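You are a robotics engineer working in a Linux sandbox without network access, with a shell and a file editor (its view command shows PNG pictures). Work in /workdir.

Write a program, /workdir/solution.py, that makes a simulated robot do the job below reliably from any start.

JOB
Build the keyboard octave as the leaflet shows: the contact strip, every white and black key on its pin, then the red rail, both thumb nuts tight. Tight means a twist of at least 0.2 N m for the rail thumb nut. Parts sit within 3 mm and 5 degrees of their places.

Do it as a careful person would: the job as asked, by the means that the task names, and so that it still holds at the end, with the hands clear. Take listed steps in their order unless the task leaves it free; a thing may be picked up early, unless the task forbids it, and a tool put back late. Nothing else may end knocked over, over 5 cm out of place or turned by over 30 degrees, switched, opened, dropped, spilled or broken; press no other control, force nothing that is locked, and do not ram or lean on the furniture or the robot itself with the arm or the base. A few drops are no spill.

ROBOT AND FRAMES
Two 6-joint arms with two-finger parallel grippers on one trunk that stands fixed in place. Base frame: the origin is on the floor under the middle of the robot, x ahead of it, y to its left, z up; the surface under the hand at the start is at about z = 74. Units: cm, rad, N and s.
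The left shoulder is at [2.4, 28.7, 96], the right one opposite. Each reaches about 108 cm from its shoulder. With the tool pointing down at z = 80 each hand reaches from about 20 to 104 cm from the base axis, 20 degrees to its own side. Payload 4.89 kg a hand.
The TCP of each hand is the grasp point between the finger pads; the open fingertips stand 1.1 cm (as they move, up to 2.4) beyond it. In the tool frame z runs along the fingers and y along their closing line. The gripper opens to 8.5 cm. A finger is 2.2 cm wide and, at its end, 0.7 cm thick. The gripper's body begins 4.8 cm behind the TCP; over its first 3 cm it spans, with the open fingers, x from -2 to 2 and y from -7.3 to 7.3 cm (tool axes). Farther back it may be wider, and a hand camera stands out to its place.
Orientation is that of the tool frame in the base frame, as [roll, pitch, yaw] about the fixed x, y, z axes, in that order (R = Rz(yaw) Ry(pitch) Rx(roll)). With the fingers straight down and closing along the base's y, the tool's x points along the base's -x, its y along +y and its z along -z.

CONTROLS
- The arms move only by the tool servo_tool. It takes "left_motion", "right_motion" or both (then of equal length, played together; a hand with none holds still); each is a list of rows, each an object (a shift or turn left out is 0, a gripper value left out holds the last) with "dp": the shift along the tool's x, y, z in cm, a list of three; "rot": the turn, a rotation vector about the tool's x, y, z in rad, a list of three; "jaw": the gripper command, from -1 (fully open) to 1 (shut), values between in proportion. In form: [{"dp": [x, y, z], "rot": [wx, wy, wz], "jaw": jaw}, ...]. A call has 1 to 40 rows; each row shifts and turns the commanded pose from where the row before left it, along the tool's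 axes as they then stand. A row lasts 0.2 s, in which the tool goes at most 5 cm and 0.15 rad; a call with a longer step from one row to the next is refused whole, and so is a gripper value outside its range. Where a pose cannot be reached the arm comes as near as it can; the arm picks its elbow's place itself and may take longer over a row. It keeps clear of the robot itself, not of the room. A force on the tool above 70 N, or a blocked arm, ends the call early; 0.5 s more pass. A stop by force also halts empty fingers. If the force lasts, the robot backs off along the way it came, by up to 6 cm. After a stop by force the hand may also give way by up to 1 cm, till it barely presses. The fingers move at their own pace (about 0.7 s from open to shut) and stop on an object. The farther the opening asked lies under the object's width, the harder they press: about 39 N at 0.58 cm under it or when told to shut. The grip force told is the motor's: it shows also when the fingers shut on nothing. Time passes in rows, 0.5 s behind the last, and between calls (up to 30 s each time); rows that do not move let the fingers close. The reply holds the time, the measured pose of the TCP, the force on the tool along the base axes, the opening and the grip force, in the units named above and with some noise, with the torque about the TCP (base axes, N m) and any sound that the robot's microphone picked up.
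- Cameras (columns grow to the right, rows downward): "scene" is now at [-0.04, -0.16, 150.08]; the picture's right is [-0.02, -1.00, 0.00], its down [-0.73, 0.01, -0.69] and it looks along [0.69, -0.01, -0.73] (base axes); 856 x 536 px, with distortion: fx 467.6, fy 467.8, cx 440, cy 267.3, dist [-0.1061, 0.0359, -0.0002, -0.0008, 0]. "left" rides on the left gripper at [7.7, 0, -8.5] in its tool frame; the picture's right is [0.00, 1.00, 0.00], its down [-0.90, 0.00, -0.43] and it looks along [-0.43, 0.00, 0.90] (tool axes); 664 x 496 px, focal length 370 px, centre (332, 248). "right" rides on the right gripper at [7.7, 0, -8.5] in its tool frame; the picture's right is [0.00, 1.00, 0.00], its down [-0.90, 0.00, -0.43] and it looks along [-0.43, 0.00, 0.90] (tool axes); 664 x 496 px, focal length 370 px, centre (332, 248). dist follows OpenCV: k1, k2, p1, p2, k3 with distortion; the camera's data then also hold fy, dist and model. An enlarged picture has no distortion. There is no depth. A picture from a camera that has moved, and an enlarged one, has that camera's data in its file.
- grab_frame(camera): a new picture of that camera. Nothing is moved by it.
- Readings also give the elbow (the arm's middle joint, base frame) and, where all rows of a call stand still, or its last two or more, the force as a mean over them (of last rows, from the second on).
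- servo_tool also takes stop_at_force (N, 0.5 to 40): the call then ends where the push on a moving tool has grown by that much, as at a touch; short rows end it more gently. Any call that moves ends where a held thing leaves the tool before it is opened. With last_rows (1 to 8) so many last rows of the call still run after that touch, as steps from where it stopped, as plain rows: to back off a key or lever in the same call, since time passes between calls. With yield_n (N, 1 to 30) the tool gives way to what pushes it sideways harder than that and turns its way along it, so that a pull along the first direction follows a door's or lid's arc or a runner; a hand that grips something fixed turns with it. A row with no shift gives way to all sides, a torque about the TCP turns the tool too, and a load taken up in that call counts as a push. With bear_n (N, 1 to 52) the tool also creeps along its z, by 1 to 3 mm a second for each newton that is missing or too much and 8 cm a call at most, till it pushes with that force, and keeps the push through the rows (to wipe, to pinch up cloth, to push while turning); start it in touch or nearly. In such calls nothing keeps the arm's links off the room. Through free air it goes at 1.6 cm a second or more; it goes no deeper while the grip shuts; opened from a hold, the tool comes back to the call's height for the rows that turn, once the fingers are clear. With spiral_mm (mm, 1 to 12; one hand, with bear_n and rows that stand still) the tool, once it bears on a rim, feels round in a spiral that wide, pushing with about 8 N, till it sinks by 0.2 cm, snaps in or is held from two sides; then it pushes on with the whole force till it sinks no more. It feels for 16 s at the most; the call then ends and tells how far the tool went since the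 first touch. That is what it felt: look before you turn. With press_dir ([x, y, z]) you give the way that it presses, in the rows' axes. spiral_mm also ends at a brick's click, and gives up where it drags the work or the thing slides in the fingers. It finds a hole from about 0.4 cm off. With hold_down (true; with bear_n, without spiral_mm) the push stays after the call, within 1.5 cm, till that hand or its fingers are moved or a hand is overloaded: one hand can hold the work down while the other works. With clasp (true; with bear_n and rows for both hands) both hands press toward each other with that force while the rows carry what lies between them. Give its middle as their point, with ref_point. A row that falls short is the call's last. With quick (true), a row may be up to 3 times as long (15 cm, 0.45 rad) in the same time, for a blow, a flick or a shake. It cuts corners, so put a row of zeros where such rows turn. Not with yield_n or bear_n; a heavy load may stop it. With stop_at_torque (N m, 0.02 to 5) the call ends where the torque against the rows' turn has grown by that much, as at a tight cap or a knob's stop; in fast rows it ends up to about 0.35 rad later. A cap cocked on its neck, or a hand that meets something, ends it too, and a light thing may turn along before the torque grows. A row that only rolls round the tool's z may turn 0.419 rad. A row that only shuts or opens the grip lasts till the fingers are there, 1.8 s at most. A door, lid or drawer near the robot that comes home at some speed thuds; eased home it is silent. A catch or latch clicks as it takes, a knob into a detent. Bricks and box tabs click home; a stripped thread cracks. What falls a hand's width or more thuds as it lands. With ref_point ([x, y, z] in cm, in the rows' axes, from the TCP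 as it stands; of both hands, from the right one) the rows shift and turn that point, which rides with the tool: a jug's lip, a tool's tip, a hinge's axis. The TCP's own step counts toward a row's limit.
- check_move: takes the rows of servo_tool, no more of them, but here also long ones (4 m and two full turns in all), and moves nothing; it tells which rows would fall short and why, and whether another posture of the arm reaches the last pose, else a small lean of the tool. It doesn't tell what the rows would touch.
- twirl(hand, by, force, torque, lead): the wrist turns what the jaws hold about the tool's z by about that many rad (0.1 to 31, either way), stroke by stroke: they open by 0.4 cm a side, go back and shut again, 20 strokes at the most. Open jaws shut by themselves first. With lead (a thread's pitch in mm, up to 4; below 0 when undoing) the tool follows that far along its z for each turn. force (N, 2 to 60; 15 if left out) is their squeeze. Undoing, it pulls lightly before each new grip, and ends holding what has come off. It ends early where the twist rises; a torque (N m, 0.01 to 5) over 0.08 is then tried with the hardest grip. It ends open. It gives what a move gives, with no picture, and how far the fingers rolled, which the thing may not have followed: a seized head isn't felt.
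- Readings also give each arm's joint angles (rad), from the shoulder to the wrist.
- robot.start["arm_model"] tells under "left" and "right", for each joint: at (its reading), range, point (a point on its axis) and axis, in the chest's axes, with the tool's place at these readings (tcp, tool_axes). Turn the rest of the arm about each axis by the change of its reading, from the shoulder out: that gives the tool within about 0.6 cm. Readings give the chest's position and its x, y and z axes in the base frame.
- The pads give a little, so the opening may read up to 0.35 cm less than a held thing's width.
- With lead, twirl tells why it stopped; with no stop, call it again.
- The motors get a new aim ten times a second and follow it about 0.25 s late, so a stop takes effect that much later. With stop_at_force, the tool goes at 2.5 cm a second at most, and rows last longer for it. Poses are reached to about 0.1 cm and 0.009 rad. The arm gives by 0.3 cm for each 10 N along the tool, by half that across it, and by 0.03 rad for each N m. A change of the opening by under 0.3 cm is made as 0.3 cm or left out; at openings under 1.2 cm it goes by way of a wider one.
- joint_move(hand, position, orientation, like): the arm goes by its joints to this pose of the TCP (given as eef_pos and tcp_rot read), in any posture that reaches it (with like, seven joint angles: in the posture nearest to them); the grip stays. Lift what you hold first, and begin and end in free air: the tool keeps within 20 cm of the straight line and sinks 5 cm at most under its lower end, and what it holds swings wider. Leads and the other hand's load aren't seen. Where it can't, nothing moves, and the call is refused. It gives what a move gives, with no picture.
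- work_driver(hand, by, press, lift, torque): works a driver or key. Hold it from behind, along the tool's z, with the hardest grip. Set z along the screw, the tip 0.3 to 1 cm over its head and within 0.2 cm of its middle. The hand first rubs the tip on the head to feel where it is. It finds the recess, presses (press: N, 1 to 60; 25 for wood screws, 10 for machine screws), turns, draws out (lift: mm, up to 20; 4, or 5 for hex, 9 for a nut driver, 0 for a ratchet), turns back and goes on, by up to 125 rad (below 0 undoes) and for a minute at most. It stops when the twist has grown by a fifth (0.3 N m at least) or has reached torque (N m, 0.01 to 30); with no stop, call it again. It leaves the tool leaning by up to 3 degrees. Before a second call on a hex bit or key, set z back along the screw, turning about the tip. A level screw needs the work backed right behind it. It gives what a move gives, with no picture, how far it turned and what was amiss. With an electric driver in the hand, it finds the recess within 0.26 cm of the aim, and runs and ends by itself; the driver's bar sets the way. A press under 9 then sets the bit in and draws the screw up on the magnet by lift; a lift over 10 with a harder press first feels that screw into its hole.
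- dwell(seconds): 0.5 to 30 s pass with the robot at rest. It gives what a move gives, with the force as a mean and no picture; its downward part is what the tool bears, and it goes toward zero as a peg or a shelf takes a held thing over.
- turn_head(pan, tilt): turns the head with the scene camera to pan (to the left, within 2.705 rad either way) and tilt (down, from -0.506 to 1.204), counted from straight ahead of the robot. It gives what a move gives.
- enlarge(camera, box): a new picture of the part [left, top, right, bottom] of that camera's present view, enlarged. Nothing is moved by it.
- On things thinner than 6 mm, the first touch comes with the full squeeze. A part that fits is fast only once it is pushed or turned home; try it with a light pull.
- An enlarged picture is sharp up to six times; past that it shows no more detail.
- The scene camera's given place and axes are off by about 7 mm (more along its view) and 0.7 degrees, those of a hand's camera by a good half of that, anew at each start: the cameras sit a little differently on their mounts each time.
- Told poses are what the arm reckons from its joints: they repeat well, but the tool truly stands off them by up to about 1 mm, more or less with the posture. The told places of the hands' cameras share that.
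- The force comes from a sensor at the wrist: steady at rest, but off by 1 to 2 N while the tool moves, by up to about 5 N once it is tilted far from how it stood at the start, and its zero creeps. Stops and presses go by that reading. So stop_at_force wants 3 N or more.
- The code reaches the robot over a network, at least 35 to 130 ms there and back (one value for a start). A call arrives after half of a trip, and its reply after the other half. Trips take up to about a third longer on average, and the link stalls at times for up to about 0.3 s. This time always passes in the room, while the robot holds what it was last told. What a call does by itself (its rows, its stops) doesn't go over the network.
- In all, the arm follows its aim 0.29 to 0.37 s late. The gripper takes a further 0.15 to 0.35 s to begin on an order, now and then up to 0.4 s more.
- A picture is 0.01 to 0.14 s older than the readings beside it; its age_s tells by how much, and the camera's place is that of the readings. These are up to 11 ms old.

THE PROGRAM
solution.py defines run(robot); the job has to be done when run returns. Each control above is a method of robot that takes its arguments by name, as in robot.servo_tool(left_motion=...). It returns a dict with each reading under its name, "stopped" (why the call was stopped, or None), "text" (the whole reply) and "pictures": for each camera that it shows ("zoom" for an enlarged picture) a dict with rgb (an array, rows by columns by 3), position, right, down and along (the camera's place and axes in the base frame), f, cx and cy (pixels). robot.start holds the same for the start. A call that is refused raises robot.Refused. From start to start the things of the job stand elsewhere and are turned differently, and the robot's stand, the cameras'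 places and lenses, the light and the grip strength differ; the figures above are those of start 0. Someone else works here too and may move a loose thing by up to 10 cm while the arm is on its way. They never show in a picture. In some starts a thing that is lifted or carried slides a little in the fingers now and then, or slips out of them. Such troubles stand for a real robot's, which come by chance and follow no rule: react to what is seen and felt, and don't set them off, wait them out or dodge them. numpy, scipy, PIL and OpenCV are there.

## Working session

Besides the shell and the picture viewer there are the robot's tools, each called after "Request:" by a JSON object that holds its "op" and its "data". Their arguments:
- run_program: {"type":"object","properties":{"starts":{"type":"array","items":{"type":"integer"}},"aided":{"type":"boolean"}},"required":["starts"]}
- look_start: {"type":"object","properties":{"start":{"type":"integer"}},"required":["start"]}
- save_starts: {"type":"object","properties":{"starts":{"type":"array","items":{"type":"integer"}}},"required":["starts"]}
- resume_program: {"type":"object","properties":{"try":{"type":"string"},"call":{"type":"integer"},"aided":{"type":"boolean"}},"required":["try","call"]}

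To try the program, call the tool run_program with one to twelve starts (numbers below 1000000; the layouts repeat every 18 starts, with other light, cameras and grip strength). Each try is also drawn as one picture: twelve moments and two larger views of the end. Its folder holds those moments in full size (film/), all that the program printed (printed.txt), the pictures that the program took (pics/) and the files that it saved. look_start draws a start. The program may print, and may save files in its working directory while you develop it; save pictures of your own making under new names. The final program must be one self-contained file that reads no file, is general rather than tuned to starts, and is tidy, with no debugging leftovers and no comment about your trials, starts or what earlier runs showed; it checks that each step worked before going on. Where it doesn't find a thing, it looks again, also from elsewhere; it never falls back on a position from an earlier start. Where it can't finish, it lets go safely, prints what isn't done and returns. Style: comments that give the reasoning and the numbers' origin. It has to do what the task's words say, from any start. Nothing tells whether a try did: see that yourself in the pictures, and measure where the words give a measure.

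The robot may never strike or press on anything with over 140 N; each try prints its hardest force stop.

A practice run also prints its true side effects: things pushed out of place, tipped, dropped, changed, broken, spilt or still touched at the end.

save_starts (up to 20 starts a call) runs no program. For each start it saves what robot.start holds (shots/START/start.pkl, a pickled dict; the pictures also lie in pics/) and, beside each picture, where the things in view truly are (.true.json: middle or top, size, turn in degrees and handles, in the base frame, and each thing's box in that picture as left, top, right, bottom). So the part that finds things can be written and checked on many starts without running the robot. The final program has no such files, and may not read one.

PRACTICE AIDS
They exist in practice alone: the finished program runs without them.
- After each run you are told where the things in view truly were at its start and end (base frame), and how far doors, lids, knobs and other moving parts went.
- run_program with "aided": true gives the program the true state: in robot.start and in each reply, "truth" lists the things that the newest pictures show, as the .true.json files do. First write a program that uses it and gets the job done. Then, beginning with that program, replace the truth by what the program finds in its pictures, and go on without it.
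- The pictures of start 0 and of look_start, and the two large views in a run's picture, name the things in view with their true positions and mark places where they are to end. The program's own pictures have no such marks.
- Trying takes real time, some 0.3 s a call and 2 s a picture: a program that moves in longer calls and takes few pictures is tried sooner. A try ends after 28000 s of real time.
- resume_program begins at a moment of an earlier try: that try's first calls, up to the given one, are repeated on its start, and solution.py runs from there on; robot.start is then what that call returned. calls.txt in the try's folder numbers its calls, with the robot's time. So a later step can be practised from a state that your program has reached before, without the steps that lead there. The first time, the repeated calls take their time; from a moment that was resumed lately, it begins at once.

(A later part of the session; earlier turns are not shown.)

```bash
            return (start + end) / 2 + wrap(heading(inv(nut.pose) @ arm.pose @ inv(grip.pose)) - (start + end) / 2)

        lead = PITCH * (start - end) / (2 * np.pi) + 0.03
        top = raised(nut.pose, lead) @ rot_z(start) @ grip.pose
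        self.travel(arm, raised(top, 3.5), wide)
        arm.feel(top, force=5, step=0.4)
        # The nut has 6.3 turns to go; fingers that roll round it lose a few more.
        for _ in range(int(11 * 2 * np.pi / (start - end))):
            arm.set_jaws(grip.width - 0.2)
            if arm.opening < grip.width - 0.3:
                raise Trouble(f"the {seat.name} is not on its stud")
            resisted = arm.play(sweep(start, end, lead), stop_at_torque=0.12)
            arm.set_jaws(wide)
            arm.play(sweep(now(), start, -lead)[:-1] + [top] if False else [raised(p, lead) for p in sweep(now(), start)])
            if resisted:
                idle = self.twist(arm, nut.middle)
                arm.set_jaws(0)
                for angle in np.arange(start, max(start - 1.0, end), -0.08)[1:]:
                    arm.play([raised(nut.pose, lead) @ rot_z(angle) @ grip.pose])
                    loaded = self.twist(arm, nut.middle)
                    if loaded - idle > TIGHT:
                        break
                arm.set_jaws(wide)
                if loaded - self.twist(arm, nut.middle) > TIGHT - 0.05:
                    return arm, arm.pose
                arm.play([raised(p, lead) for p in sweep(now(), start)])
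        raise Trouble(f"the {seat.name} does not get tight")

    def fit_one(self, family):
        """Bring one part of the family into its seat, or one step nearer to it."""
        bench = self.bench
        if bench.missing(family) > 0:
            self.survey(family)
        parts = sorted((part for part in bench.loose if part.family is family),
                       key=lambda part: norm(part.middle - bench.chassis.middle))
        if not parts:
            raise Trouble(f"no {family.name} is to be seen")
        plan = next(filter(None, (direct_plan(bench, self.arms, part) for part in parts)), None)
        if plan is None:
            return self.prepare(parts)
        pick, seat, place = plan
        arm = pick.arm
        self.pick_up(pick)
        tool = self.insert(arm, seat, place)
        self.let_go(arm, RELEASE)
        if family is NUTS:
            arm.move(raised(arm.pose, 3), step=1.5, rest=0)
            arm, tool = self.screw_down(seat)
        if not self.press_home(arm, seat, tool):
            self.doubt(pick.part)
            raise Trouble(f"the {seat.name} did not go down")
        bench.filled.append(seat)

    def recover(self):
        """Get both hands empty and clear of the work."""
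        for arm in self.arms:
            arm.note(self.robot.dwell(seconds=0.5))
            if arm.load and arm.opening < self.grip.width - 0.5:
                self.doubt(arm.load)
                arm.load = None
            if not arm.load and 0.5 < arm.opening < FULL_OPEN - 1:
                arm.set_jaws(arm.opening + 0.6)
            if arm.pose[2, 3] < TABLE_Z + 13:
                arm.move(raised(arm.pose, 3), step=1, rest=0)
        for arm in self.arms:
            if arm.load:
                self.put_down(arm)

    def build(self):
        self.find_bench()
        for family in STEPS:
            setbacks = 0
            while self.bench.open_seats(family):
                try:
                    self.fit_one(family)
                except Trouble as trouble:
                    print("Trying again:", trouble)
                    self.recover()
                    setbacks += 1
                    if setbacks > 5:
                        raise


def run(robot):
    job = Job(robot)
    try:
        job.build()
    except Trouble as trouble:
        print("Giving up:", trouble)
    for arm in job.arms:
        job.park(arm)
    undone = [seat.name for seat in SEATS if not job.bench or seat not in job.bench.filled]
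    print("Not done: " + ", ".join(undone) if undone else "The octave is built and both nuts are tight.")
E
cat > dev/worlds.py <<'E'
# true start worlds of the 18 layouts (headings of keys on their sides from the pictures)
import json
def world(s):
    T=json.load(open(glob.glob(f'/workdir/shots/{s}/pics/*scene*.true.json')[0]))['things']
    st=[t for t in T if 'strip' in t['name']][0]['centre']; C=np.array([st[0]-4,st[1]-25.5,75.65])
    B=Bench(Body(CHASSIS,rigid(C)),Body(MAT,rigid(C+[-2,0,-.6])))
    SH={'right':(WHITES,RIGHT_NOTCHED),'twice':(WHITES,TWICE_NOTCHED),'left':(WHITES,LEFT_NOTCHED),'loose':(BLACKS,BLACK_KEY),'contact':(STRIPS,STRIP),'red':(RAILS,RAIL),'rail':(NUTS,NUT)}
    SIDE={(1,0):(-102,90,-3),(7,0):(70,-90,-3),(12,0):(-79,90,0),(14,0):(82,90,0),(15,0):(-89,-90,0),(3,0):(-97,-90,0),(3,1):(-106,-90,0)}
    for t in T:
        k=t['name'].split()[0]
        if k not in SH: continue
        f,sh=SH[k]; c=np.array(t['centre']); h=t['yaw']+90; roll=0; pitch=0
        if t['tilt']==90:
            key=(s,int(s==3 and c[1]<-30))
            if key in SIDE: h,roll,pitch=SIDE[key]
            else: print('side?',s,t); h,roll=t['yaw'],90
        elif t['tilt']==30: h,roll,pitch=-83,-30,-4
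        elif t['tilt']>0:
            d=np.array([np.cos(np.radians(h)),np.sin(np.radians(h))]); m=C[:2]-[2,0]
            out=lambda p:(abs(p-m)-[17,39]).max()
            pitch=t['tilt']*(1 if out(c[:2]+4*d)<out(c[:2]-4*d) else -1)
        if f is STRIPS: c=c-[0,0,.25]
        p=Part(sh,rigid(c,(0,0,np.radians(h)))@rot_y(-np.radians(pitch))@rot_x(np.radians(roll))@rigid(-sh.middle),f)
        B.lay(p); B.loose.append(p)
    return B
class FakeRobot:
    def __init__(s,n): s.start=pickle.load(open(f'/workdir/shots/{n}/start.pkl','rb'))
class Blue:
    def project(s,p): return p
    def colours(s,p):
        q=carry(inv(s.B.mat.pose),p); bad=(abs(q[...,:2])>[16.6,38.6]).any(-1)|((q[...,0]>3)&(q[...,1]>14))
        return bad[...,None]*np.array([0,1,2.])
def gdesc(pick):
    g=pick.grip.pose; t=carry(g,[0,0,tip_reach(pick.grip.width)])
    return '%s x%.1f z%.2f lean%.2f fl%d sl%.2f pl%.2f w%.2f'%(pick.arm.name[0],t[0],t[2],np.arcsin(g[0,2]),g[0,0]>0,pick.slant,pick.play,pick.grip.width)
E
cat > dev/t_plan.py <<'E'
exec(open('/workdir/dev/lib.py').read()); exec(open('/workdir/dev/worlds.py').read())
for s in eval(sys.argv[1]):
    B=world(s); arms=[Arm(FakeRobot(s),n) for n in ('left','right')]; V=Blue(); V.B=B; T0=time.time()
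    print('== layout',s,B.chassis.pose[:2,3])
    for fam in STEPS:
        for it in range(14):
            if not B.open_seats(fam): break
            parts=sorted((p for p in B.loose if p.family is fam),key=lambda p:norm(p.middle-B.chassis.middle)); t0=time.time()
            plan=next(filter(None,(direct_plan(B,arms,p) for p in parts)),None)
            if plan:
                pick,seat,place=plan; h=release_height(B,seat,B.chassis.pose@place@pick.grip.pose,pick.grip.width)
                B.loose.remove(pick.part); B.filled.append(seat)
                if pick.grip.cost>.9 or pick.slant or pick.play<.5 or time.time()-t0>3: print('  ',seat.name,pick.part.middle.round(0)[:2],gdesc(pick),'drop%.1f'%h,'%.0fs'%(time.time()-t0))
                if fam is NUTS:
                    a,g,st,en,tu=stroke_plan(B,arms,seat); 
                    if tu<.2 or st-en<5: print('   strokes',a.name,round(np.arcsin(g.pose[0,2]),2),round(st-en,1))
                continue
            done=False
            for part in parts:
                plan=part.quarter and handover_plan(B,V,arms,part)
                if plan:
                    a,b,pose=plan; spot=put_down_plan(B,V,arms,b.arm,part,b.grip)
                    print('   HANDOVER',part.middle.round(0)[:2],gdesc(a),'|',gdesc(b),pose[:2,3].round(0),None if spot is None else (spot[:2,3].round(0),round(heading(spot),1)),'%.0fs'%(time.time()-t0))
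                    if spot is not None: part.pose=spot; done=True
                    break
                ob=B.obstacles(part)
                for pick in itertools.islice((k for k in picks(arms,part) if k.clear_of(ob)),20):
                    spot=put_down_plan(B,V,arms,pick.arm,part,pick.grip)
                    if spot is not None:
                        print('   RESTAGE',part.middle.round(0)[:2],round(heading(part.pose),1),gdesc(pick),spot[:2,3].round(0),round(heading(spot),1),'%.0fs'%(time.time()-t0)); part.pose=spot; done=True; break
                if done: break
            if not done:
                print('   STUCK',fam.name,[(p.middle.round(1),round(heading(p.pose),2),p.quarter) for p in parts],'%.0fs'%(time.time()-t0))
                for p in parts: B.loose.remove(p)
                B.filled+=B.open_seats(fam)
    print('   total %.0fs'%(time.time()-T0),flush=True)
E
export OMP_NUM_THREADS=1 OPENBLAS_NUM_THREADS=1; (timeout 550 python dev/t_plan.py "range(0,9)" > /tmp/a.txt 2>&1 & timeout 550 python dev/t_plan.py "range(9,18)" > /tmp/b.txt 2>&1; wait); cat /tmp/a.txt /tmp/b.txt
```

```text
== layout 0 [81. -1.]
   STUCK contact strip [(array([85. , 24.5, 76.4]), np.float64(0.0), 0)] 11s
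   black key C sharp [ 94. -42.] r x-0.0 z2.15 lean0.00 fl0 sl0.12 pl0.60 w0.94 drop0.2 0s
   left thumb nut [ 69. -36.] r x0.0 z0.50 lean0.30 fl0 sl0.00 pl0.60 w2.56 drop0.0 0s
   total 13s
== layout 1 [81. 14.]
   STUCK contact strip [(array([85. , 39.5, 76.4]), np.float64(0.0), 0)] 9s
   HANDOVER [58.  5.] l x1.0 z0.90 lean0.00 fl0 sl0.00 pl0.60 w1.80 | r x-5.0 z1.05 lean0.00 fl0 sl0.00 pl0.60 w2.20 [ 71. -10.] (array([71., -8.]), np.float64(0.0)) 0s
   black key G sharp [92. -4.] l x-0.0 z2.15 lean0.00 fl0 sl-0.24 pl0.60 w0.94 drop0.2 0s
   black key D sharp [ 88. -25.] r x-1.9 z2.47 lean0.30 fl0 sl0.00 pl0.60 w0.94 drop0.0 0s
   black key C sharp [ 77. -28.] r x-0.6 z2.62 lean0.45 fl0 sl0.00 pl0.60 w0.94 drop0.3 0s
   total 12s
side? 2 {'name': 'loose black key', 'centre': [90.3, -38.6, 74.6], 'size': [1.1, 10.1, 2.9], 'yaw': -24.0, 'tilt': 90, 'foot_top_z': [74.0, 75.1], 'box': [603, 200, 633, 230]}
== layout 2 [81.  4.]
   STUCK contact strip [(array([85. , 29.5, 76.4]), np.float64(0.0), 0)] 9s
   black key D sharp [ 77. -40.] r x-1.6 z2.15 lean0.00 fl0 sl-0.24 pl0.60 w0.94 drop0.0 0s
   RESTAGE [ 90. -39.] -0.4 r x0.0 z1.45 lean0.00 fl0 sl0.00 pl0.60 w2.90 [ 69. -11.] 0.0 207s
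   HANDOVER [ 69. -12.] l x-1.6 z1.45 lean0.00 fl0 sl0.00 pl0.60 w2.90 | r x4.0 z1.05 lean0.00 fl0 sl0.00 pl0.60 w1.10 [ 69. -12.] (array([ 69., -12.]), np.float64(0.0)) 2s
   left thumb nut [ 69. -30.] r x0.0 z0.58 lean0.45 fl0 sl0.00 pl0.60 w2.56 drop0.0 0s
   total 219s
== layout 3 [81.  4.]
   STUCK contact strip [(array([85. , 29.5, 76.4]), np.float64(0.0), 0)] 8s
   RESTAGE [ 98. -23.] -1.7 r x-1.2 z3.43 lean0.00 fl0 sl0.00 pl0.60 w7.31 [ 69. -13.] 0.0 5s
   HANDOVER [ 69. -12.] r x-1.6 z1.45 lean0.00 fl0 sl0.00 pl0.60 w2.90 | l x4.0 z1.05 lean0.00 fl0 sl0.00 pl0.60 w1.10 [ 69. -12.] (array([ 69., -12.]), np.float64(0.0)) 0s
   HANDOVER [ 88. -41.] r x-1.6 z1.45 lean0.00 fl0 sl0.00 pl0.60 w2.90 | l x4.0 z1.05 lean0.00 fl0 sl0.00 pl0.60 w1.10 [ 69. -12.] (array([ 69., -12.]), np.float64(0.0)) 1s
   left thumb nut [ 69. -30.] r x0.0 z0.58 lean0.45 fl0 sl0.00 pl0.60 w2.56 drop0.0 0s
   total 16s
== layout 4 [81. -1.]
   STUCK contact strip [(array([85. , 24.5, 76.4]), np.float64(0.0), 0)] 10s
   black key A sharp [ 95. -11.] r x-0.0 z2.15 lean0.00 fl0 sl0.12 pl0.60 w0.94 drop0.0 0s
   black key F sharp [ 98. -29.] r x-1.9 z2.47 lean0.30 fl0 sl0.00 pl0.60 w0.94 drop0.3 0s
   left thumb nut [ 69. -36.] r x0.0 z0.50 lean0.30 fl0 sl0.00 pl0.60 w2.56 drop0.0 0s
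   total 12s
== layout 5 [86.  9.]
   STUCK contact strip [(array([90. , 34.5, 76.4]), np.float64(0.0), 0)] 7s
   white key F [ 77. -19.] r x0.9 z1.35 lean0.30 fl0 sl0.00 pl0.60 w1.65 drop0.9 0s
   black key A sharp [ 94. -18.] r x-0.1 z2.31 lean0.15 fl0 sl0.12 pl0.60 w0.94 drop0.0 1s
   RESTAGE [98. -9.] -3.1 r x0.3 z2.46 lean-0.30 fl1 sl0.00 pl0.60 w0.94 [74. -7.] 0.0 2s
   RESTAGE [ 87. -32.] 3.0 r x0.0 z2.15 lean-0.00 fl1 sl0.00 pl0.60 w0.94 [74. -7.] 0.0 2s
   STUCK black key [(array([104.2, -20.6,  75.5]), np.float64(-1.4), 0)] 1s
   rail [96. 34.] l x-0.0 z0.46 lean0.30 fl0 sl0.00 pl0.60 w2.20 drop0.5 0s
   right thumb nut [ 81. -26.] r x0.0 z0.50 lean0.30 fl0 sl0.00 pl0.60 w2.56 drop0.0 0s
   strokes right 0.6 2.4
   left thumb nut [ 74. -26.] l x0.0 z0.50 lean0.30 fl0 sl0.00 pl0.60 w2.56 drop0.0 0s
   total 18s
== layout 6 [81. -6.]
   STUCK contact strip [(array([85. , 19.5, 76.4]), np.float64(0.0), 0)] 7s
   white key B [67. 35.] l x1.0 z1.20 lean0.15 fl0 sl-0.24 pl0.60 w1.65 drop0.2 0s
   black key F sharp [ 97. -32.] r x4.0 z1.05 lean0.00 fl0 sl-0.24 pl0.60 w1.10 drop0.9 1s
   rail [91. 20.] l x-0.0 z0.46 lean0.30 fl0 sl0.00 pl0.60 w2.20 drop0.5 0s
   total 9s
== layout 7 [81. -1.]
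   STUCK contact strip [(array([85. , 24.5, 76.4]), np.float64(0.0), 0)] 7s
   HANDOVER [58. -1.] r x1.0 z0.90 lean0.00 fl0 sl0.00 pl0.60 w1.80 | l x-5.0 z1.05 lean0.00 fl0 sl0.00 pl0.60 w2.20 [71. 15.] (array([71., 15.]), np.float64(0.0)) 0s
   black key A sharp [98. -9.] r x0.1 z2.30 lean-0.15 fl0 sl-0.24 pl0.60 w0.94 drop0.0 0s
   RESTAGE [ 86. -20.] 3.1 r x0.0 z2.15 lean-0.00 fl1 sl0.00 pl0.60 w0.94 [69. 15.] 0.0 2s
   RESTAGE [ 90. -28.] 3.1 r x0.0 z2.15 lean-0.00 fl1 sl0.00 pl0.60 w0.94 [69. 15.] 0.0 1s
   left thumb nut [ 69. -36.] r x0.0 z0.50 lean0.30 fl0 sl0.00 pl0.60 w2.56 drop0.0 0s
   total 14s
== layout 8 [86. -6.]
   STUCK contact strip [(array([90. , 19.5, 76.4]), np.float64(0.0), 0)] 4s
   black key A sharp [ 98. -15.] r x-0.0 z2.15 lean0.00 fl0 sl0.24 pl0.60 w0.94 drop0.0 0s
   black key C sharp [ 98. -49.] r x-0.3 z2.47 lean0.30 fl0 sl0.00 pl0.60 w0.94 drop0.3 0s
   rail [96. 20.] l x-5.3 z0.88 lean0.60 fl0 sl0.00 pl0.60 w2.20 drop0.9 1s
   left thumb nut [ 74. -40.] r x0.0 z0.50 lean0.30 fl0 sl0.00 pl0.60 w2.56 drop0.0 0s
   strokes left 0.6 2.6
   total 6s
== layout 9 [81.  9.]
   STUCK contact strip [(array([85. , 34.5, 76.4]), np.float64(0.0), 0)] 9s
   RESTAGE [ 87. -33.] -3.1 r x1.0 z1.05 lean-0.00 fl1 sl0.00 pl0.60 w1.10 [ 71. -11.] 0.0 1s
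   strokes right 0.15 3.0
   total 12s
== layout 10 [86. -1.]
   STUCK contact strip [(array([90. , 24.5, 76.4]), np.float64(0.0), 0)] 6s
   black key A sharp [101. -14.] r x-0.6 z2.62 lean0.45 fl0 sl0.00 pl0.60 w0.94 drop0.0 0s
   rail [96. 24.] l x-0.2 z0.73 lean0.60 fl0 sl0.00 pl0.60 w2.20 drop0.0 0s
   strokes right 0.3 2.8
   left thumb nut [ 74. -36.] r x0.0 z0.58 lean0.45 fl0 sl0.00 pl0.60 w2.56 drop0.0 0s
   strokes left 0.45 2.8
   total 8s
side? 11 {'name': 'loose black key', 'centre': [98.5, -34.2, 74.6], 'size': [1.1, 10.1, 2.9], 'yaw': 138.0, 'tilt': 90, 'foot_top_z': [74.0, 75.1], 'box': [507, 194, 541, 204]}
== layout 11 [81.  4.]
   STUCK contact strip [(array([85. , 29.5, 76.4]), np.float64(0.0), 0)] 9s
   RESTAGE [ 98. -34.] 2.4 r x-1.6 z1.45 lean-0.15 fl1 sl0.00 pl0.60 w2.90 [68. -7.] -0.8 22s
   HANDOVER [67. -8.] l x-1.6 z1.45 lean0.00 fl0 sl0.00 pl0.60 w2.90 | r x4.0 z1.05 lean0.00 fl0 sl0.00 pl0.60 w1.10 [ 69. -12.] (array([ 69., -12.]), np.float64(0.0)) 2s
   left thumb nut [ 69. -30.] r x0.0 z0.58 lean0.45 fl0 sl0.00 pl0.60 w2.56 drop0.0 0s
   total 34s
== layout 12 [81. -1.]
   STUCK contact strip [(array([85. , 24.5, 76.4]), np.float64(0.0), 0)] 11s
   HANDOVER [59. 15.] l x1.0 z0.90 lean0.00 fl0 sl0.00 pl0.60 w1.80 | r x-5.0 z1.05 lean0.00 fl0 sl0.00 pl0.60 w2.20 [71. 15.] (array([71., 15.]), np.float64(0.0)) 0s
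   black key C sharp [ 88. -45.] r x-0.0 z2.15 lean0.00 fl0 sl0.12 pl0.60 w0.94 drop0.2 0s
   left thumb nut [ 69. -36.] r x0.0 z0.50 lean0.30 fl0 sl0.00 pl0.60 w2.56 drop0.0 0s
   total 13s
== layout 13 [81.  9.]
   STUCK contact strip [(array([85. , 34.5, 76.4]), np.float64(0.0), 0)] 9s
   black key A sharp [94. -7.] r x-0.0 z2.15 lean0.00 fl0 sl-0.24 pl0.60 w0.94 drop0.0 0s
   black key C sharp [ 91. -35.] r x-0.3 z2.47 lean0.30 fl0 sl0.00 pl0.60 w0.94 drop0.3 0s
   strokes right 0.15 3.0
   total 12s
== layout 14 [86. -1.]
   STUCK contact strip [(array([90. , 24.5, 76.4]), np.float64(0.0), 0)] 6s
   RESTAGE [103. -30.] 2.7 r x0.6 z2.60 lean-0.45 fl0 sl0.00 pl0.60 w0.94 [ 74. -17.] 0.0 6s
   STUCK black key [(array([103.1,  -9.2,  74.6]), np.float64(1.43), 1)] 5s
   rail [96. 24.] l x-0.2 z0.73 lean0.60 fl0 sl0.00 pl0.60 w2.20 drop0.0 0s
   strokes right 0.3 2.8
   left thumb nut [ 74. -36.] r x0.0 z0.58 lean0.45 fl0 sl0.00 pl0.60 w2.56 drop0.0 0s
   strokes left 0.45 2.8
   total 20s
== layout 15 [81.  9.]
   STUCK contact strip [(array([85. , 34.5, 76.4]), np.float64(0.0), 0)] 8s
   STUCK white key [(array([97. , 37.5, 75.6]), np.float64(-1.45), 0)] 2s
   black key F sharp [ 97. -28.] r x-1.6 z2.15 lean0.00 fl0 sl0.12 pl0.60 w0.94 drop0.2 0s
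   STUCK black key [(array([98.2, -5.4, 74.6]), np.float64(-1.55), -1)] 6s
   strokes right 0.15 3.0
   total 18s
== layout 16 [81.  9.]
   STUCK contact strip [(array([85. , 34.5, 76.4]), np.float64(0.0), 0)] 8s
   black key F sharp [ 92. -32.] r x-1.6 z2.15 lean0.00 fl0 sl0.24 pl0.60 w0.94 drop0.2 1s
   black key C sharp [ 68. -33.] l x0.3 z2.46 lean-0.30 fl0 sl0.00 pl0.60 w0.94 drop0.0 1s
   RESTAGE [ 97. -22.] 2.8 r x0.3 z2.46 lean-0.30 fl1 sl0.00 pl0.60 w0.94 [69. -7.] 0.0 1s
   strokes right 0.15 3.0
   total 14s
== layout 17 [86.  9.]
   STUCK contact strip [(array([90. , 34.5, 76.4]), np.float64(0.0), 0)] 8s
   white key F [ 77. -19.] r x0.9 z1.35 lean0.30 fl0 sl0.00 pl0.60 w1.65 drop0.9 0s
   black key D sharp [88. -7.] l x-1.5 z2.31 lean-0.15 fl0 sl-0.12 pl0.60 w0.94 drop0.0 0s
   black key A sharp [98. -3.] r x-0.6 z2.62 lean0.45 fl0 sl0.12 pl0.60 w0.94 drop0.0 0s
   black key F sharp [ 93. -24.] r x-0.3 z2.47 lean0.30 fl0 sl-0.12 pl0.60 w0.94 drop0.3 0s
   black key C sharp [ 98. -29.] r x-0.6 z2.62 lean0.45 fl0 sl-0.12 pl0.60 w0.94 drop0.3 0s
   rail [96. 34.] l x-0.0 z0.46 lean0.30 fl0 sl0.00 pl0.60 w2.20 drop0.5 0s
   right thumb nut [ 81. -26.] r x0.0 z0.50 lean0.30 fl0 sl0.00 pl0.60 w2.56 drop0.0 0s
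   strokes right 0.6 2.4
   left thumb nut [ 74. -26.] l x0.0 z0.50 lean0.30 fl0 sl0.00 pl0.60 w2.56 drop0.0 0s
   total 11s
```

```bash
cd /workdir && ls && wc -l src/*.py dev/*.py && cat src/10_geom.py src/20_shapes.py
```

```text
dev
pics
runs
shots
solution.py
src
start0
    80 src/10_geom.py
   160 src/20_shapes.py
   134 src/30_arm.py
   173 src/40_vision.py
   220 src/45_find.py
    91 src/50_bench.py
   194 src/55_grips.py
   406 src/60_job.py
    49 dev/base0.py
    35 dev/collect.py
    40 dev/collect2.py
     8 dev/data.py
    16 dev/ex1.py
    47 dev/ex2.py
    36 dev/ex3.py
    20 dev/ex4.py
    54 dev/idn.py
    19 dev/kin0.py
    29 dev/lib.py
    16 dev/meas0.py
    26 dev/meas1.py
    36 dev/meas2.py
    44 dev/meas3.py
    22 dev/meas4.py
    14 dev/meas5.py
     9 dev/mkworld.py
     1 dev/model.py
    18 dev/mont.py
   105 dev/mtools.py
    26 dev/t_board.py
    12 dev/t_cal.py
    27 dev/t_col.py
    25 dev/t_find.py
    12 dev/t_hand.py
    23 dev/t_head.py
    26 dev/t_id.py
    36 dev/t_plan.py
     8 dev/t_v.py
    11 dev/t_x.py
    14 dev/tkin.py
     1 dev/tmp.py
    35 dev/worlds.py
     8 dev/zoomat.py
  2366 total
import itertools
from dataclasses import dataclass
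from functools import lru_cache

import cv2
import numpy as np
from numpy.linalg import inv, norm
from scipy.optimize import least_squares
from scipy.spatial import ConvexHull, KDTree
from scipy.spatial.transform import Rotation


class Trouble(Exception):
    """A step did not work out; the caller looks again or gives up."""


# ----------------------------------------------------------------------------
# Poses are 4 x 4 matrices; lengths are in cm and angles in rad.
# ----------------------------------------------------------------------------

def rigid(shift=(0, 0, 0), turn=(0, 0, 0)):
    pose = np.eye(4)
    pose[:3, :3] = cv2.Rodrigues(np.array(turn, float))[0]
    pose[:3, 3] = shift
    return pose


def rot_x(angle):
    return rigid(turn=(angle, 0, 0))


def rot_y(angle):
    return rigid(turn=(0, angle, 0))


def rot_z(angle):
    return rigid(turn=(0, 0, angle))


def raised(pose, height):
    return rigid((0, 0, height)) @ pose


def backed_off(pose, distance):
    return pose @ rigid((0, 0, -distance))


def carry(pose, points):
    return np.asarray(points) @ pose[:3, :3].T + pose[:3, 3]


def rotvec(pose):
    return Rotation.from_matrix(pose[:3, :3]).as_rotvec()


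def shifted(pose, change):
    """The pose after a shift and a turn (six numbers) in its own axes."""
    return pose @ rigid(change[:3], change[3:])


def difference(pose, other):
    """Shift and turn from one pose to another, in the axes of the first."""
    change = inv(pose) @ other
    return np.r_[change[:3, 3], rotvec(change)]


def heading(pose):
    return np.arctan2(pose[1, 0], pose[0, 0])


def wrap(angle):
    return (angle + np.pi) % (2 * np.pi) - np.pi


def unit(vector):
    return vector / np.maximum(norm(vector, axis=-1, keepdims=True), 1e-9)


DOWN = rot_y(np.pi)     # fingers down, closing along y, camera on the robot's side


# ----------------------------------------------------------------------------
# Shapes. One model of each thing serves for fitting it to pictures, for
# telling what it hides, and for keeping clear of it.
# ----------------------------------------------------------------------------

def box(x, y, z):
    return np.array(list(itertools.product(x, y, z)), float)


def circle(x, y, z, radius, sides=16):
    angle = np.arange(sides) * 2 * np.pi / sides
    return np.c_[x + radius * np.cos(angle), y + radius * np.sin(angle), np.full(sides, z)]


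def peg(x, y, heights, radius, sides=8):
    return np.vstack([circle(x, y, z, radius, sides) for z in heights])


class Shape:
    """A union of convex solids, each given by its corners. Marks are outlines
    of holes on a level face, as (corners, +1 on top or -1 beneath)."""

    def __init__(self, solids, marks=(), spacing=0.3):
        self.solids = solids
        planes, edges = [], []
        for corners in solids:
            hull = ConvexHull(corners)
            faces = np.unique(hull.equations.round(6) + 0.0, axis=0)
            planes.append(faces)
            on = abs(corners @ faces[:, :3].T + faces[:, 3]) < 1e-3
            for a, b in itertools.combinations(range(len(faces)), 2):
                ends = corners[on[:, a] & on[:, b]]
                if len(ends) == 2:
                    edges.append((*ends, faces[a, :3], faces[b, :3]))
        for ring, side in marks:
            face = np.array([0, 0, side])
            edges += [(a, b, face, face) for a, b in zip(ring, np.roll(ring, 1, 0))]
        self.planes = np.vstack(planes)
        self.first = np.cumsum([0] + [len(p) for p in planes[:-1]])
        rows = []
        for a, b, face, other in edges:
            count = int(np.ceil(norm(b - a) / spacing))
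            rows += [np.r_[a + (b - a) * (i + 0.5) / count, (b - a) / count, face, other] for i in range(count)]
        points, steps, faces, others = np.split(np.array(rows), 4, axis=1)
        # Where another solid covers one of its two faces, an edge is only a seam.
        self.is_mark = (faces == others).all(1)
        real = self.is_mark | ((self.gap(points + 0.02 * faces - 0.005 * others) > 0)
                               & (self.gap(points + 0.02 * others - 0.005 * faces) > 0))
        self.points, self.steps, self.faces, self.others, self.is_mark = (
            a[real] for a in (points, steps, faces, others, self.is_mark))
        self.corners = np.vstack(solids)
        self.hull = np.r_[self.corners, self.points]
        self.middle = (self.corners.min(0) + self.corners.max(0)) / 2
        self.radius = norm(self.corners - self.middle, axis=1).max()

    def gap(self, points):
        """About how far each point lies outside the shape (inside: below zero)."""
        beyond = self.planes[:, :3] @ points.T + self.planes[:, 3:]
        return np.maximum.reduceat(beyond, self.first).min(0)

    def hides(self, points, eye):
        """Whether the line from each point to the eye passes through the shape."""
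        start = self.planes[:, :3] @ points.T + self.planes[:, 3:] + 0.02
        rate = (self.planes[:, :3] @ eye + self.planes[:, 3])[:, None] + 0.02 - start
        crossing = -start / np.where(abs(rate) < 1e-9, 1e-9, rate)
        enters = np.maximum.reduceat(np.where(rate <= -1e-9, crossing, 0).clip(0), self.first)
        leaves = np.minimum.reduceat(np.where(rate > -1e-9, crossing, 1).clip(None, 1), self.first)
        return (enters < leaves).any(0)


@dataclass(eq=False)
class Body:
    shape: Shape
    pose: np.ndarray

    @property
    def middle(self):
        return carry(self.pose, self.shape.middle)

    def gap(self, other):
        """The least distance between two bodies, to within the spacing of their edge points."""
        mine, theirs = carry(self.pose, self.shape.corners), carry(other.pose, other.shape.corners)
        apart = np.maximum(mine.min(0) - theirs.max(0), theirs.min(0) - mine.max(0)).max()
        if apart > 3:
            return apart
        return min(one.shape.gap(carry(inv(one.pose) @ two.pose, two.shape.hull)).min()
                   for one, two in ((self, other), (other, self)))


def clear(bodies, obstacles, margin):
    return all(body.gap(obstacle) > margin for obstacle in obstacles for body in bodies)


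# All sizes below were measured in the hand cameras' pictures. A part's frame
# lies in the middle of its underside, with x along it, toward a key's hole.

def through_hole(x, top, radius):
    return [(circle(x, 0, top, radius, 10), 1), (circle(x, 0, 0, radius, 10), -1)]


def white_key(right, left):
    """A head and a tail, which is notched to 0.55 from the middle."""
    return Shape([box((-7.5, -2.5), (-1.1, 1.1), (0, 1.8)), box((-2.5, 7.5), (-right, left), (0, 1.8))],
                 through_hole(6.5, 1.8, 0.19))


RIGHT_NOTCHED, TWICE_NOTCHED, LEFT_NOTCHED = white_key(0.55, 1.1), white_key(0.55, 0.55), white_key(1.1, 0.55)
BLACK_KEY = Shape([box((-5.05, 5.05), (-0.55, 0.55), (0, 1.8)),
                   np.r_[box((-5.05, 2.5), (-0.55, 0.55), [1.8]), box((-4.61, 2.5), (-0.47, 0.47), [2.9])]],
                  through_hole(4.06, 1.8, 0.2))
STRIP = Shape([box((-9.5, 9.5), (-1, 1), (0, 0.35)), box((-8.06, 8.06), (-0.97, 0.97), (0.35, 0.5))],
              through_hole(-8.8, 0.35, 0.26) + through_hole(8.8, 0.35, 0.26))
RAIL = Shape([box((-11, 11), (-1.1, 1.1), (0, 0.9))], through_hole(-10, 0.9, 0.35) + through_hole(10, 0.9, 0.35))
NUT = Shape([peg(0, 0, (0, 1.3), 1.28, 24)], through_hole(0, 1.3, 0.34))

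# The chassis' frame lies in the middle of its plate's top, with x toward the
# pins and y toward the low notes. Pins stand half a white key's pitch apart.
PLATE_THICKNESS, PIN_X, PIN_PITCH, POST = 0.6, 6.43, 1.175, (6.45, 10.0)
CHASSIS = Shape(
    [box((-8, 8), (-11.45, 11.45), (-PLATE_THICKNESS, 0)),
     box((5.27, 7.75), (-8.26, 8.26), (0, 0.96)),                   # bar that carries the pins
     box((-2.22, -1.44), (-8.26, 8.26), (0, 1.0))]                  # bar that the keys rest on
    + [box((-6.39, -5.45), (y - 0.77, y + 0.77), (0, 2.41)) for y in np.arange(-6, 7, 2) * PIN_PITCH]
    + [peg(PIN_X, k * PIN_PITCH, (0.96, 2.6), 0.16) for k in range(-6, 7) if k != 1]
    + [solid for side in (-1, 1) for solid in (
        peg(1.69, 8.8 * side, (0, 1.35), 0.16),                     # pin for the strip
        peg(POST[0], POST[1] * side, (0, 2.85), 0.69, 16),
        peg(POST[0], POST[1] * side, (2.85, 4.9), 0.3))], spacing=0.4)

FULL_OPEN = 8.5
# The hand camera's nominal place in the tool frame (columns: right, down, along).
CAMERA = rigid((7.7, 0, -8.5), (0, -np.radians(25.5), 0)) @ rot_z(np.pi / 2)


def tip_reach(opening):
    """How far the fingertips stand beyond the TCP. They swing on links 5.7 cm
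    long, from 1.1 cm when open to 2.4 cm when nearly shut."""
    return np.sqrt(5.7 ** 2 - (opening / 2 - 0.6) ** 2) - 3.3


@lru_cache(maxsize=None)
def hand_shape(opening, with_camera):
    """Pads, pad carriers, finger links, body and camera in the tool frame."""
    inner, tip = opening / 2, tip_reach(opening)
    sections = [(1.1, [(inner, tip), (inner + 0.7, tip), (inner + 0.7, tip - 3.75), (inner, tip - 3.75)]),
                (1.1, [(inner + 0.5, tip - 0.63), (inner + 1.15, tip - 0.63), (inner + 1.4, tip - 1.15),
                       (inner + 1.5, tip - 3.75), (inner + 0.5, tip - 3.75)]),
                (1.4, [(inner + 1.4, tip - 3.4), (inner + 3.1, tip - 4.7), (max(6.3, inner + 3.1), -5.8),
                       (6.5, -8.5), (2, -8.5)]),
                (2.0, [(inner, tip - 3.9), (inner + 1.4, tip - 3.9), (2.2, -8.5), (0.6, -8.5)])]
    solids = [np.array([(x, side * y, z) for y, z in outline for x in (-half, half)])
              for half, outline in sections for side in (-1, 1)]
    camera = carry(CAMERA, box((-3, 3), (-2.2, 2.2), (-3.5, 0.3)))
    return Shape(solids + [peg(0, 0, (-26, -7.8), 4.8)] + [camera] * with_camera, spacing=0.6)


def hand_at(pose, opening, with_camera=True):
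    return Body(hand_shape(round(float(np.clip(opening, 0, FULL_OPEN)), 1), with_camera), pose)
```

```bash
cd /workdir && cat src/30_arm.py
```

```text
# ----------------------------------------------------------------------------
# Arms
# ----------------------------------------------------------------------------

def jaw_order(opening):
    return float(np.clip(1 - 2 * opening / FULL_OPEN, -1, 1))


class Arm:
    """One arm: its reach, its moves and the true place of its camera."""

    def __init__(self, robot, name):
        self.robot, self.name = robot, name
        self.side = 1 if name == "left" else -1
        self.mount = Body(None, np.eye(4))      # the true camera frame within the told one
        self.load, self.held = None, None       # the part in the fingers, and its pose in the tool frame
        self.home = rigid((43, 47 * self.side, 100)) @ DOWN     # out of the head's and the other arm's way
        self.note(robot.start)
        model = robot.start["arm_model"][name]
        point, axis = np.array(model["point"]), np.array(model["axis"])
        flat = lambda a, b: norm(np.cross(point[b] - point[a], axis[1]))
        self.shoulder = point[0] + robot.start["chest position"]
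        self.stretch = flat(1, 3) + flat(3, 4)              # upper arm plus forearm
        self.offset = (point[5] - point[0]) @ axis[1]       # wrist beside the arm's plane
        self.wrist_link = abs((point[6] - point[5]) @ axis[5])
        wrist = point[5] + axis[5] * ((point[6] - point[5]) @ axis[5])
        self.hand_link = norm(model["tcp"] - wrist)

    def note(self, reply):
        self.reply = reply
        self.pose = rigid(reply[self.name + "_eef_pos"],
                          Rotation.from_euler("xyz", reply[self.name + "_tcp_rot"]).as_rotvec())
        self.opening = reply[self.name + "_grip_width"]
        if self.load:
            self.load.pose = self.pose @ self.held
        return reply

    def bodies(self, pose, opening):
        """The hand at a pose, and what it holds."""
        return [hand_at(pose, opening)] + ([Body(self.load.shape, pose @ self.held)] if self.load else [])

    def look(self):
        picture = self.note(self.robot.grab_frame(camera=self.name))["pictures"][self.name]
        # The opening of a firm grip reads a little less than it is.
        return View(picture, self.mount, [hand_at(self.pose, self.opening + 0.05, with_camera=False)])

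    def posture(self, pose):
        """Closed-form wrist geometry for a tool pose: the spare reach, the
        last joint's angle, and the two wrist points."""
        wrist = pose[:3, 3] - self.hand_link * pose[:3, 2]
        out = wrist - self.shoulder
        span = max(np.hypot(out[0], out[1]), abs(self.offset) + 1)
        pan = np.arctan2(out[1], out[0]) - np.arcsin(self.offset / span)
        across = np.array([-np.sin(pan), np.cos(pan), 0])
        link = unit(np.cross(pose[:3, 2], across))
        forearm_end = wrist - self.wrist_link * link
        spare = self.stretch - norm(np.cross(forearm_end - self.shoulder, across))
        roll = np.arctan2(link @ pose[:3, 1], -link @ pose[:3, 0])
        return spare, roll, wrist, forearm_end

    def reaches(self, *poses, spare=0.8):
        """The elbow keeps a little bend and the last joint stays 0.15 rad off its stop."""
        return all(s > spare and abs(roll) < 2.9 for s, roll, _, _ in map(self.posture, poses))

    def radial(self, point):
        """The horizontal direction from the shoulder to a point, as an angle."""
        return np.arctan2(point[1] - self.shoulder[1], point[0] - self.shoulder[0])

    def path(self, start, goal, step, turn):
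        """Poses along a straight line. The roll about the tool's z is taken
        the way round that does not run into the last joint's stop."""
        roll = self.posture(goal)[1] - self.posture(start)[1]
        swing = rotvec(goal @ rot_z(-roll) @ inv(start))
        shift = goal[:3, 3] - start[:3, 3]
        angle = norm(swing + roll * unit(start[:3, 2] + goal[:3, 2]))
        count = max(1, int(np.ceil(max(norm(shift) / step, angle / turn))))
        poses = []
        for part in np.arange(1, count + 1) / count:
            pose = rigid(turn=swing * part) @ start @ rot_z(roll * part)
            pose[:3, 3] = start[:3, 3] + shift * part
            poses.append(pose)
        return poses

    def route(self, goals, step, turn):
        """Poses through the goals, with a still row at each so as not to cut the corner."""
        poses = []
        for goal in goals:
            if not poses or not np.allclose(goal, poses[-1]):
                poses += poses[-1:] + self.path(poses[-1] if poses else self.pose, goal, step, turn)
        return poses

    def play(self, poses, opening=None, rest=0, **options):
        """Send the poses as rows; True if a call was stopped early."""
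        rows, last = [], self.pose
        for pose in poses:
            change = difference(last, pose)
            rows.append({"dp": change[:3].tolist(), "rot": change[3:].tolist()})
            last = pose
        rows += [{"dp": [0, 0, 0]} for _ in range(rest)]
        if opening is not None:
            rows[0]["jaw"] = jaw_order(opening)
        for first in range(0, len(rows), 40):
            try:
                self.note(self.robot.servo_tool(**{self.name + "_motion": rows[first:first + 40]}, **options))
            except self.robot.Refused as refusal:
                raise Trouble(f"a move was refused: {refusal}") from refusal
            if self.reply["stopped"]:
                return True
        return False

    def move(self, *goals, opening=None, step=4.5, turn=0.14, rest=1):
        """Go through the goals in free air."""
        stopped = self.play(self.route(goals, step, turn), opening, rest)
        if stopped or norm(self.pose[:3, 3] - goals[-1][:3, 3]) > 1.0:
            raise Trouble(f"the {self.name} arm did not arrive: {self.reply['stopped']}")

    def feel(self, *goals, force, step):
        """Go through the goals until something is touched; True if it was. A stop comes
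        about a row late, and each mm of that adds 3 N: so the step sets how gentle it is."""
        return self.play(self.route(goals, step, 0.05), stop_at_force=force)

    def set_jaws(self, opening):
        self.note(self.robot.servo_tool(**{self.name + "_motion": [{"jaw": jaw_order(opening)}]}))

    def viewpoints(self, target, distance, yaw, aside=0.0, lean=0.0):
        """Tool poses in reach that show the target 11 degrees above the picture's middle, clear
        of the fingers, and by the angle aside to its right; the least outward lean comes first."""
        radial = self.radial(target)
        ray = carry(CAMERA, distance * unit(np.array([np.tan(aside), -0.2, 1])))
        for outward in np.arange(lean, 0.8, 0.05):
            pose = rot_z(radial) @ rot_y(-outward) @ rot_z(yaw - radial) @ DOWN
            pose[:3, 3] = target - carry(pose, ray)
            if self.reaches(pose):
                yield pose
```

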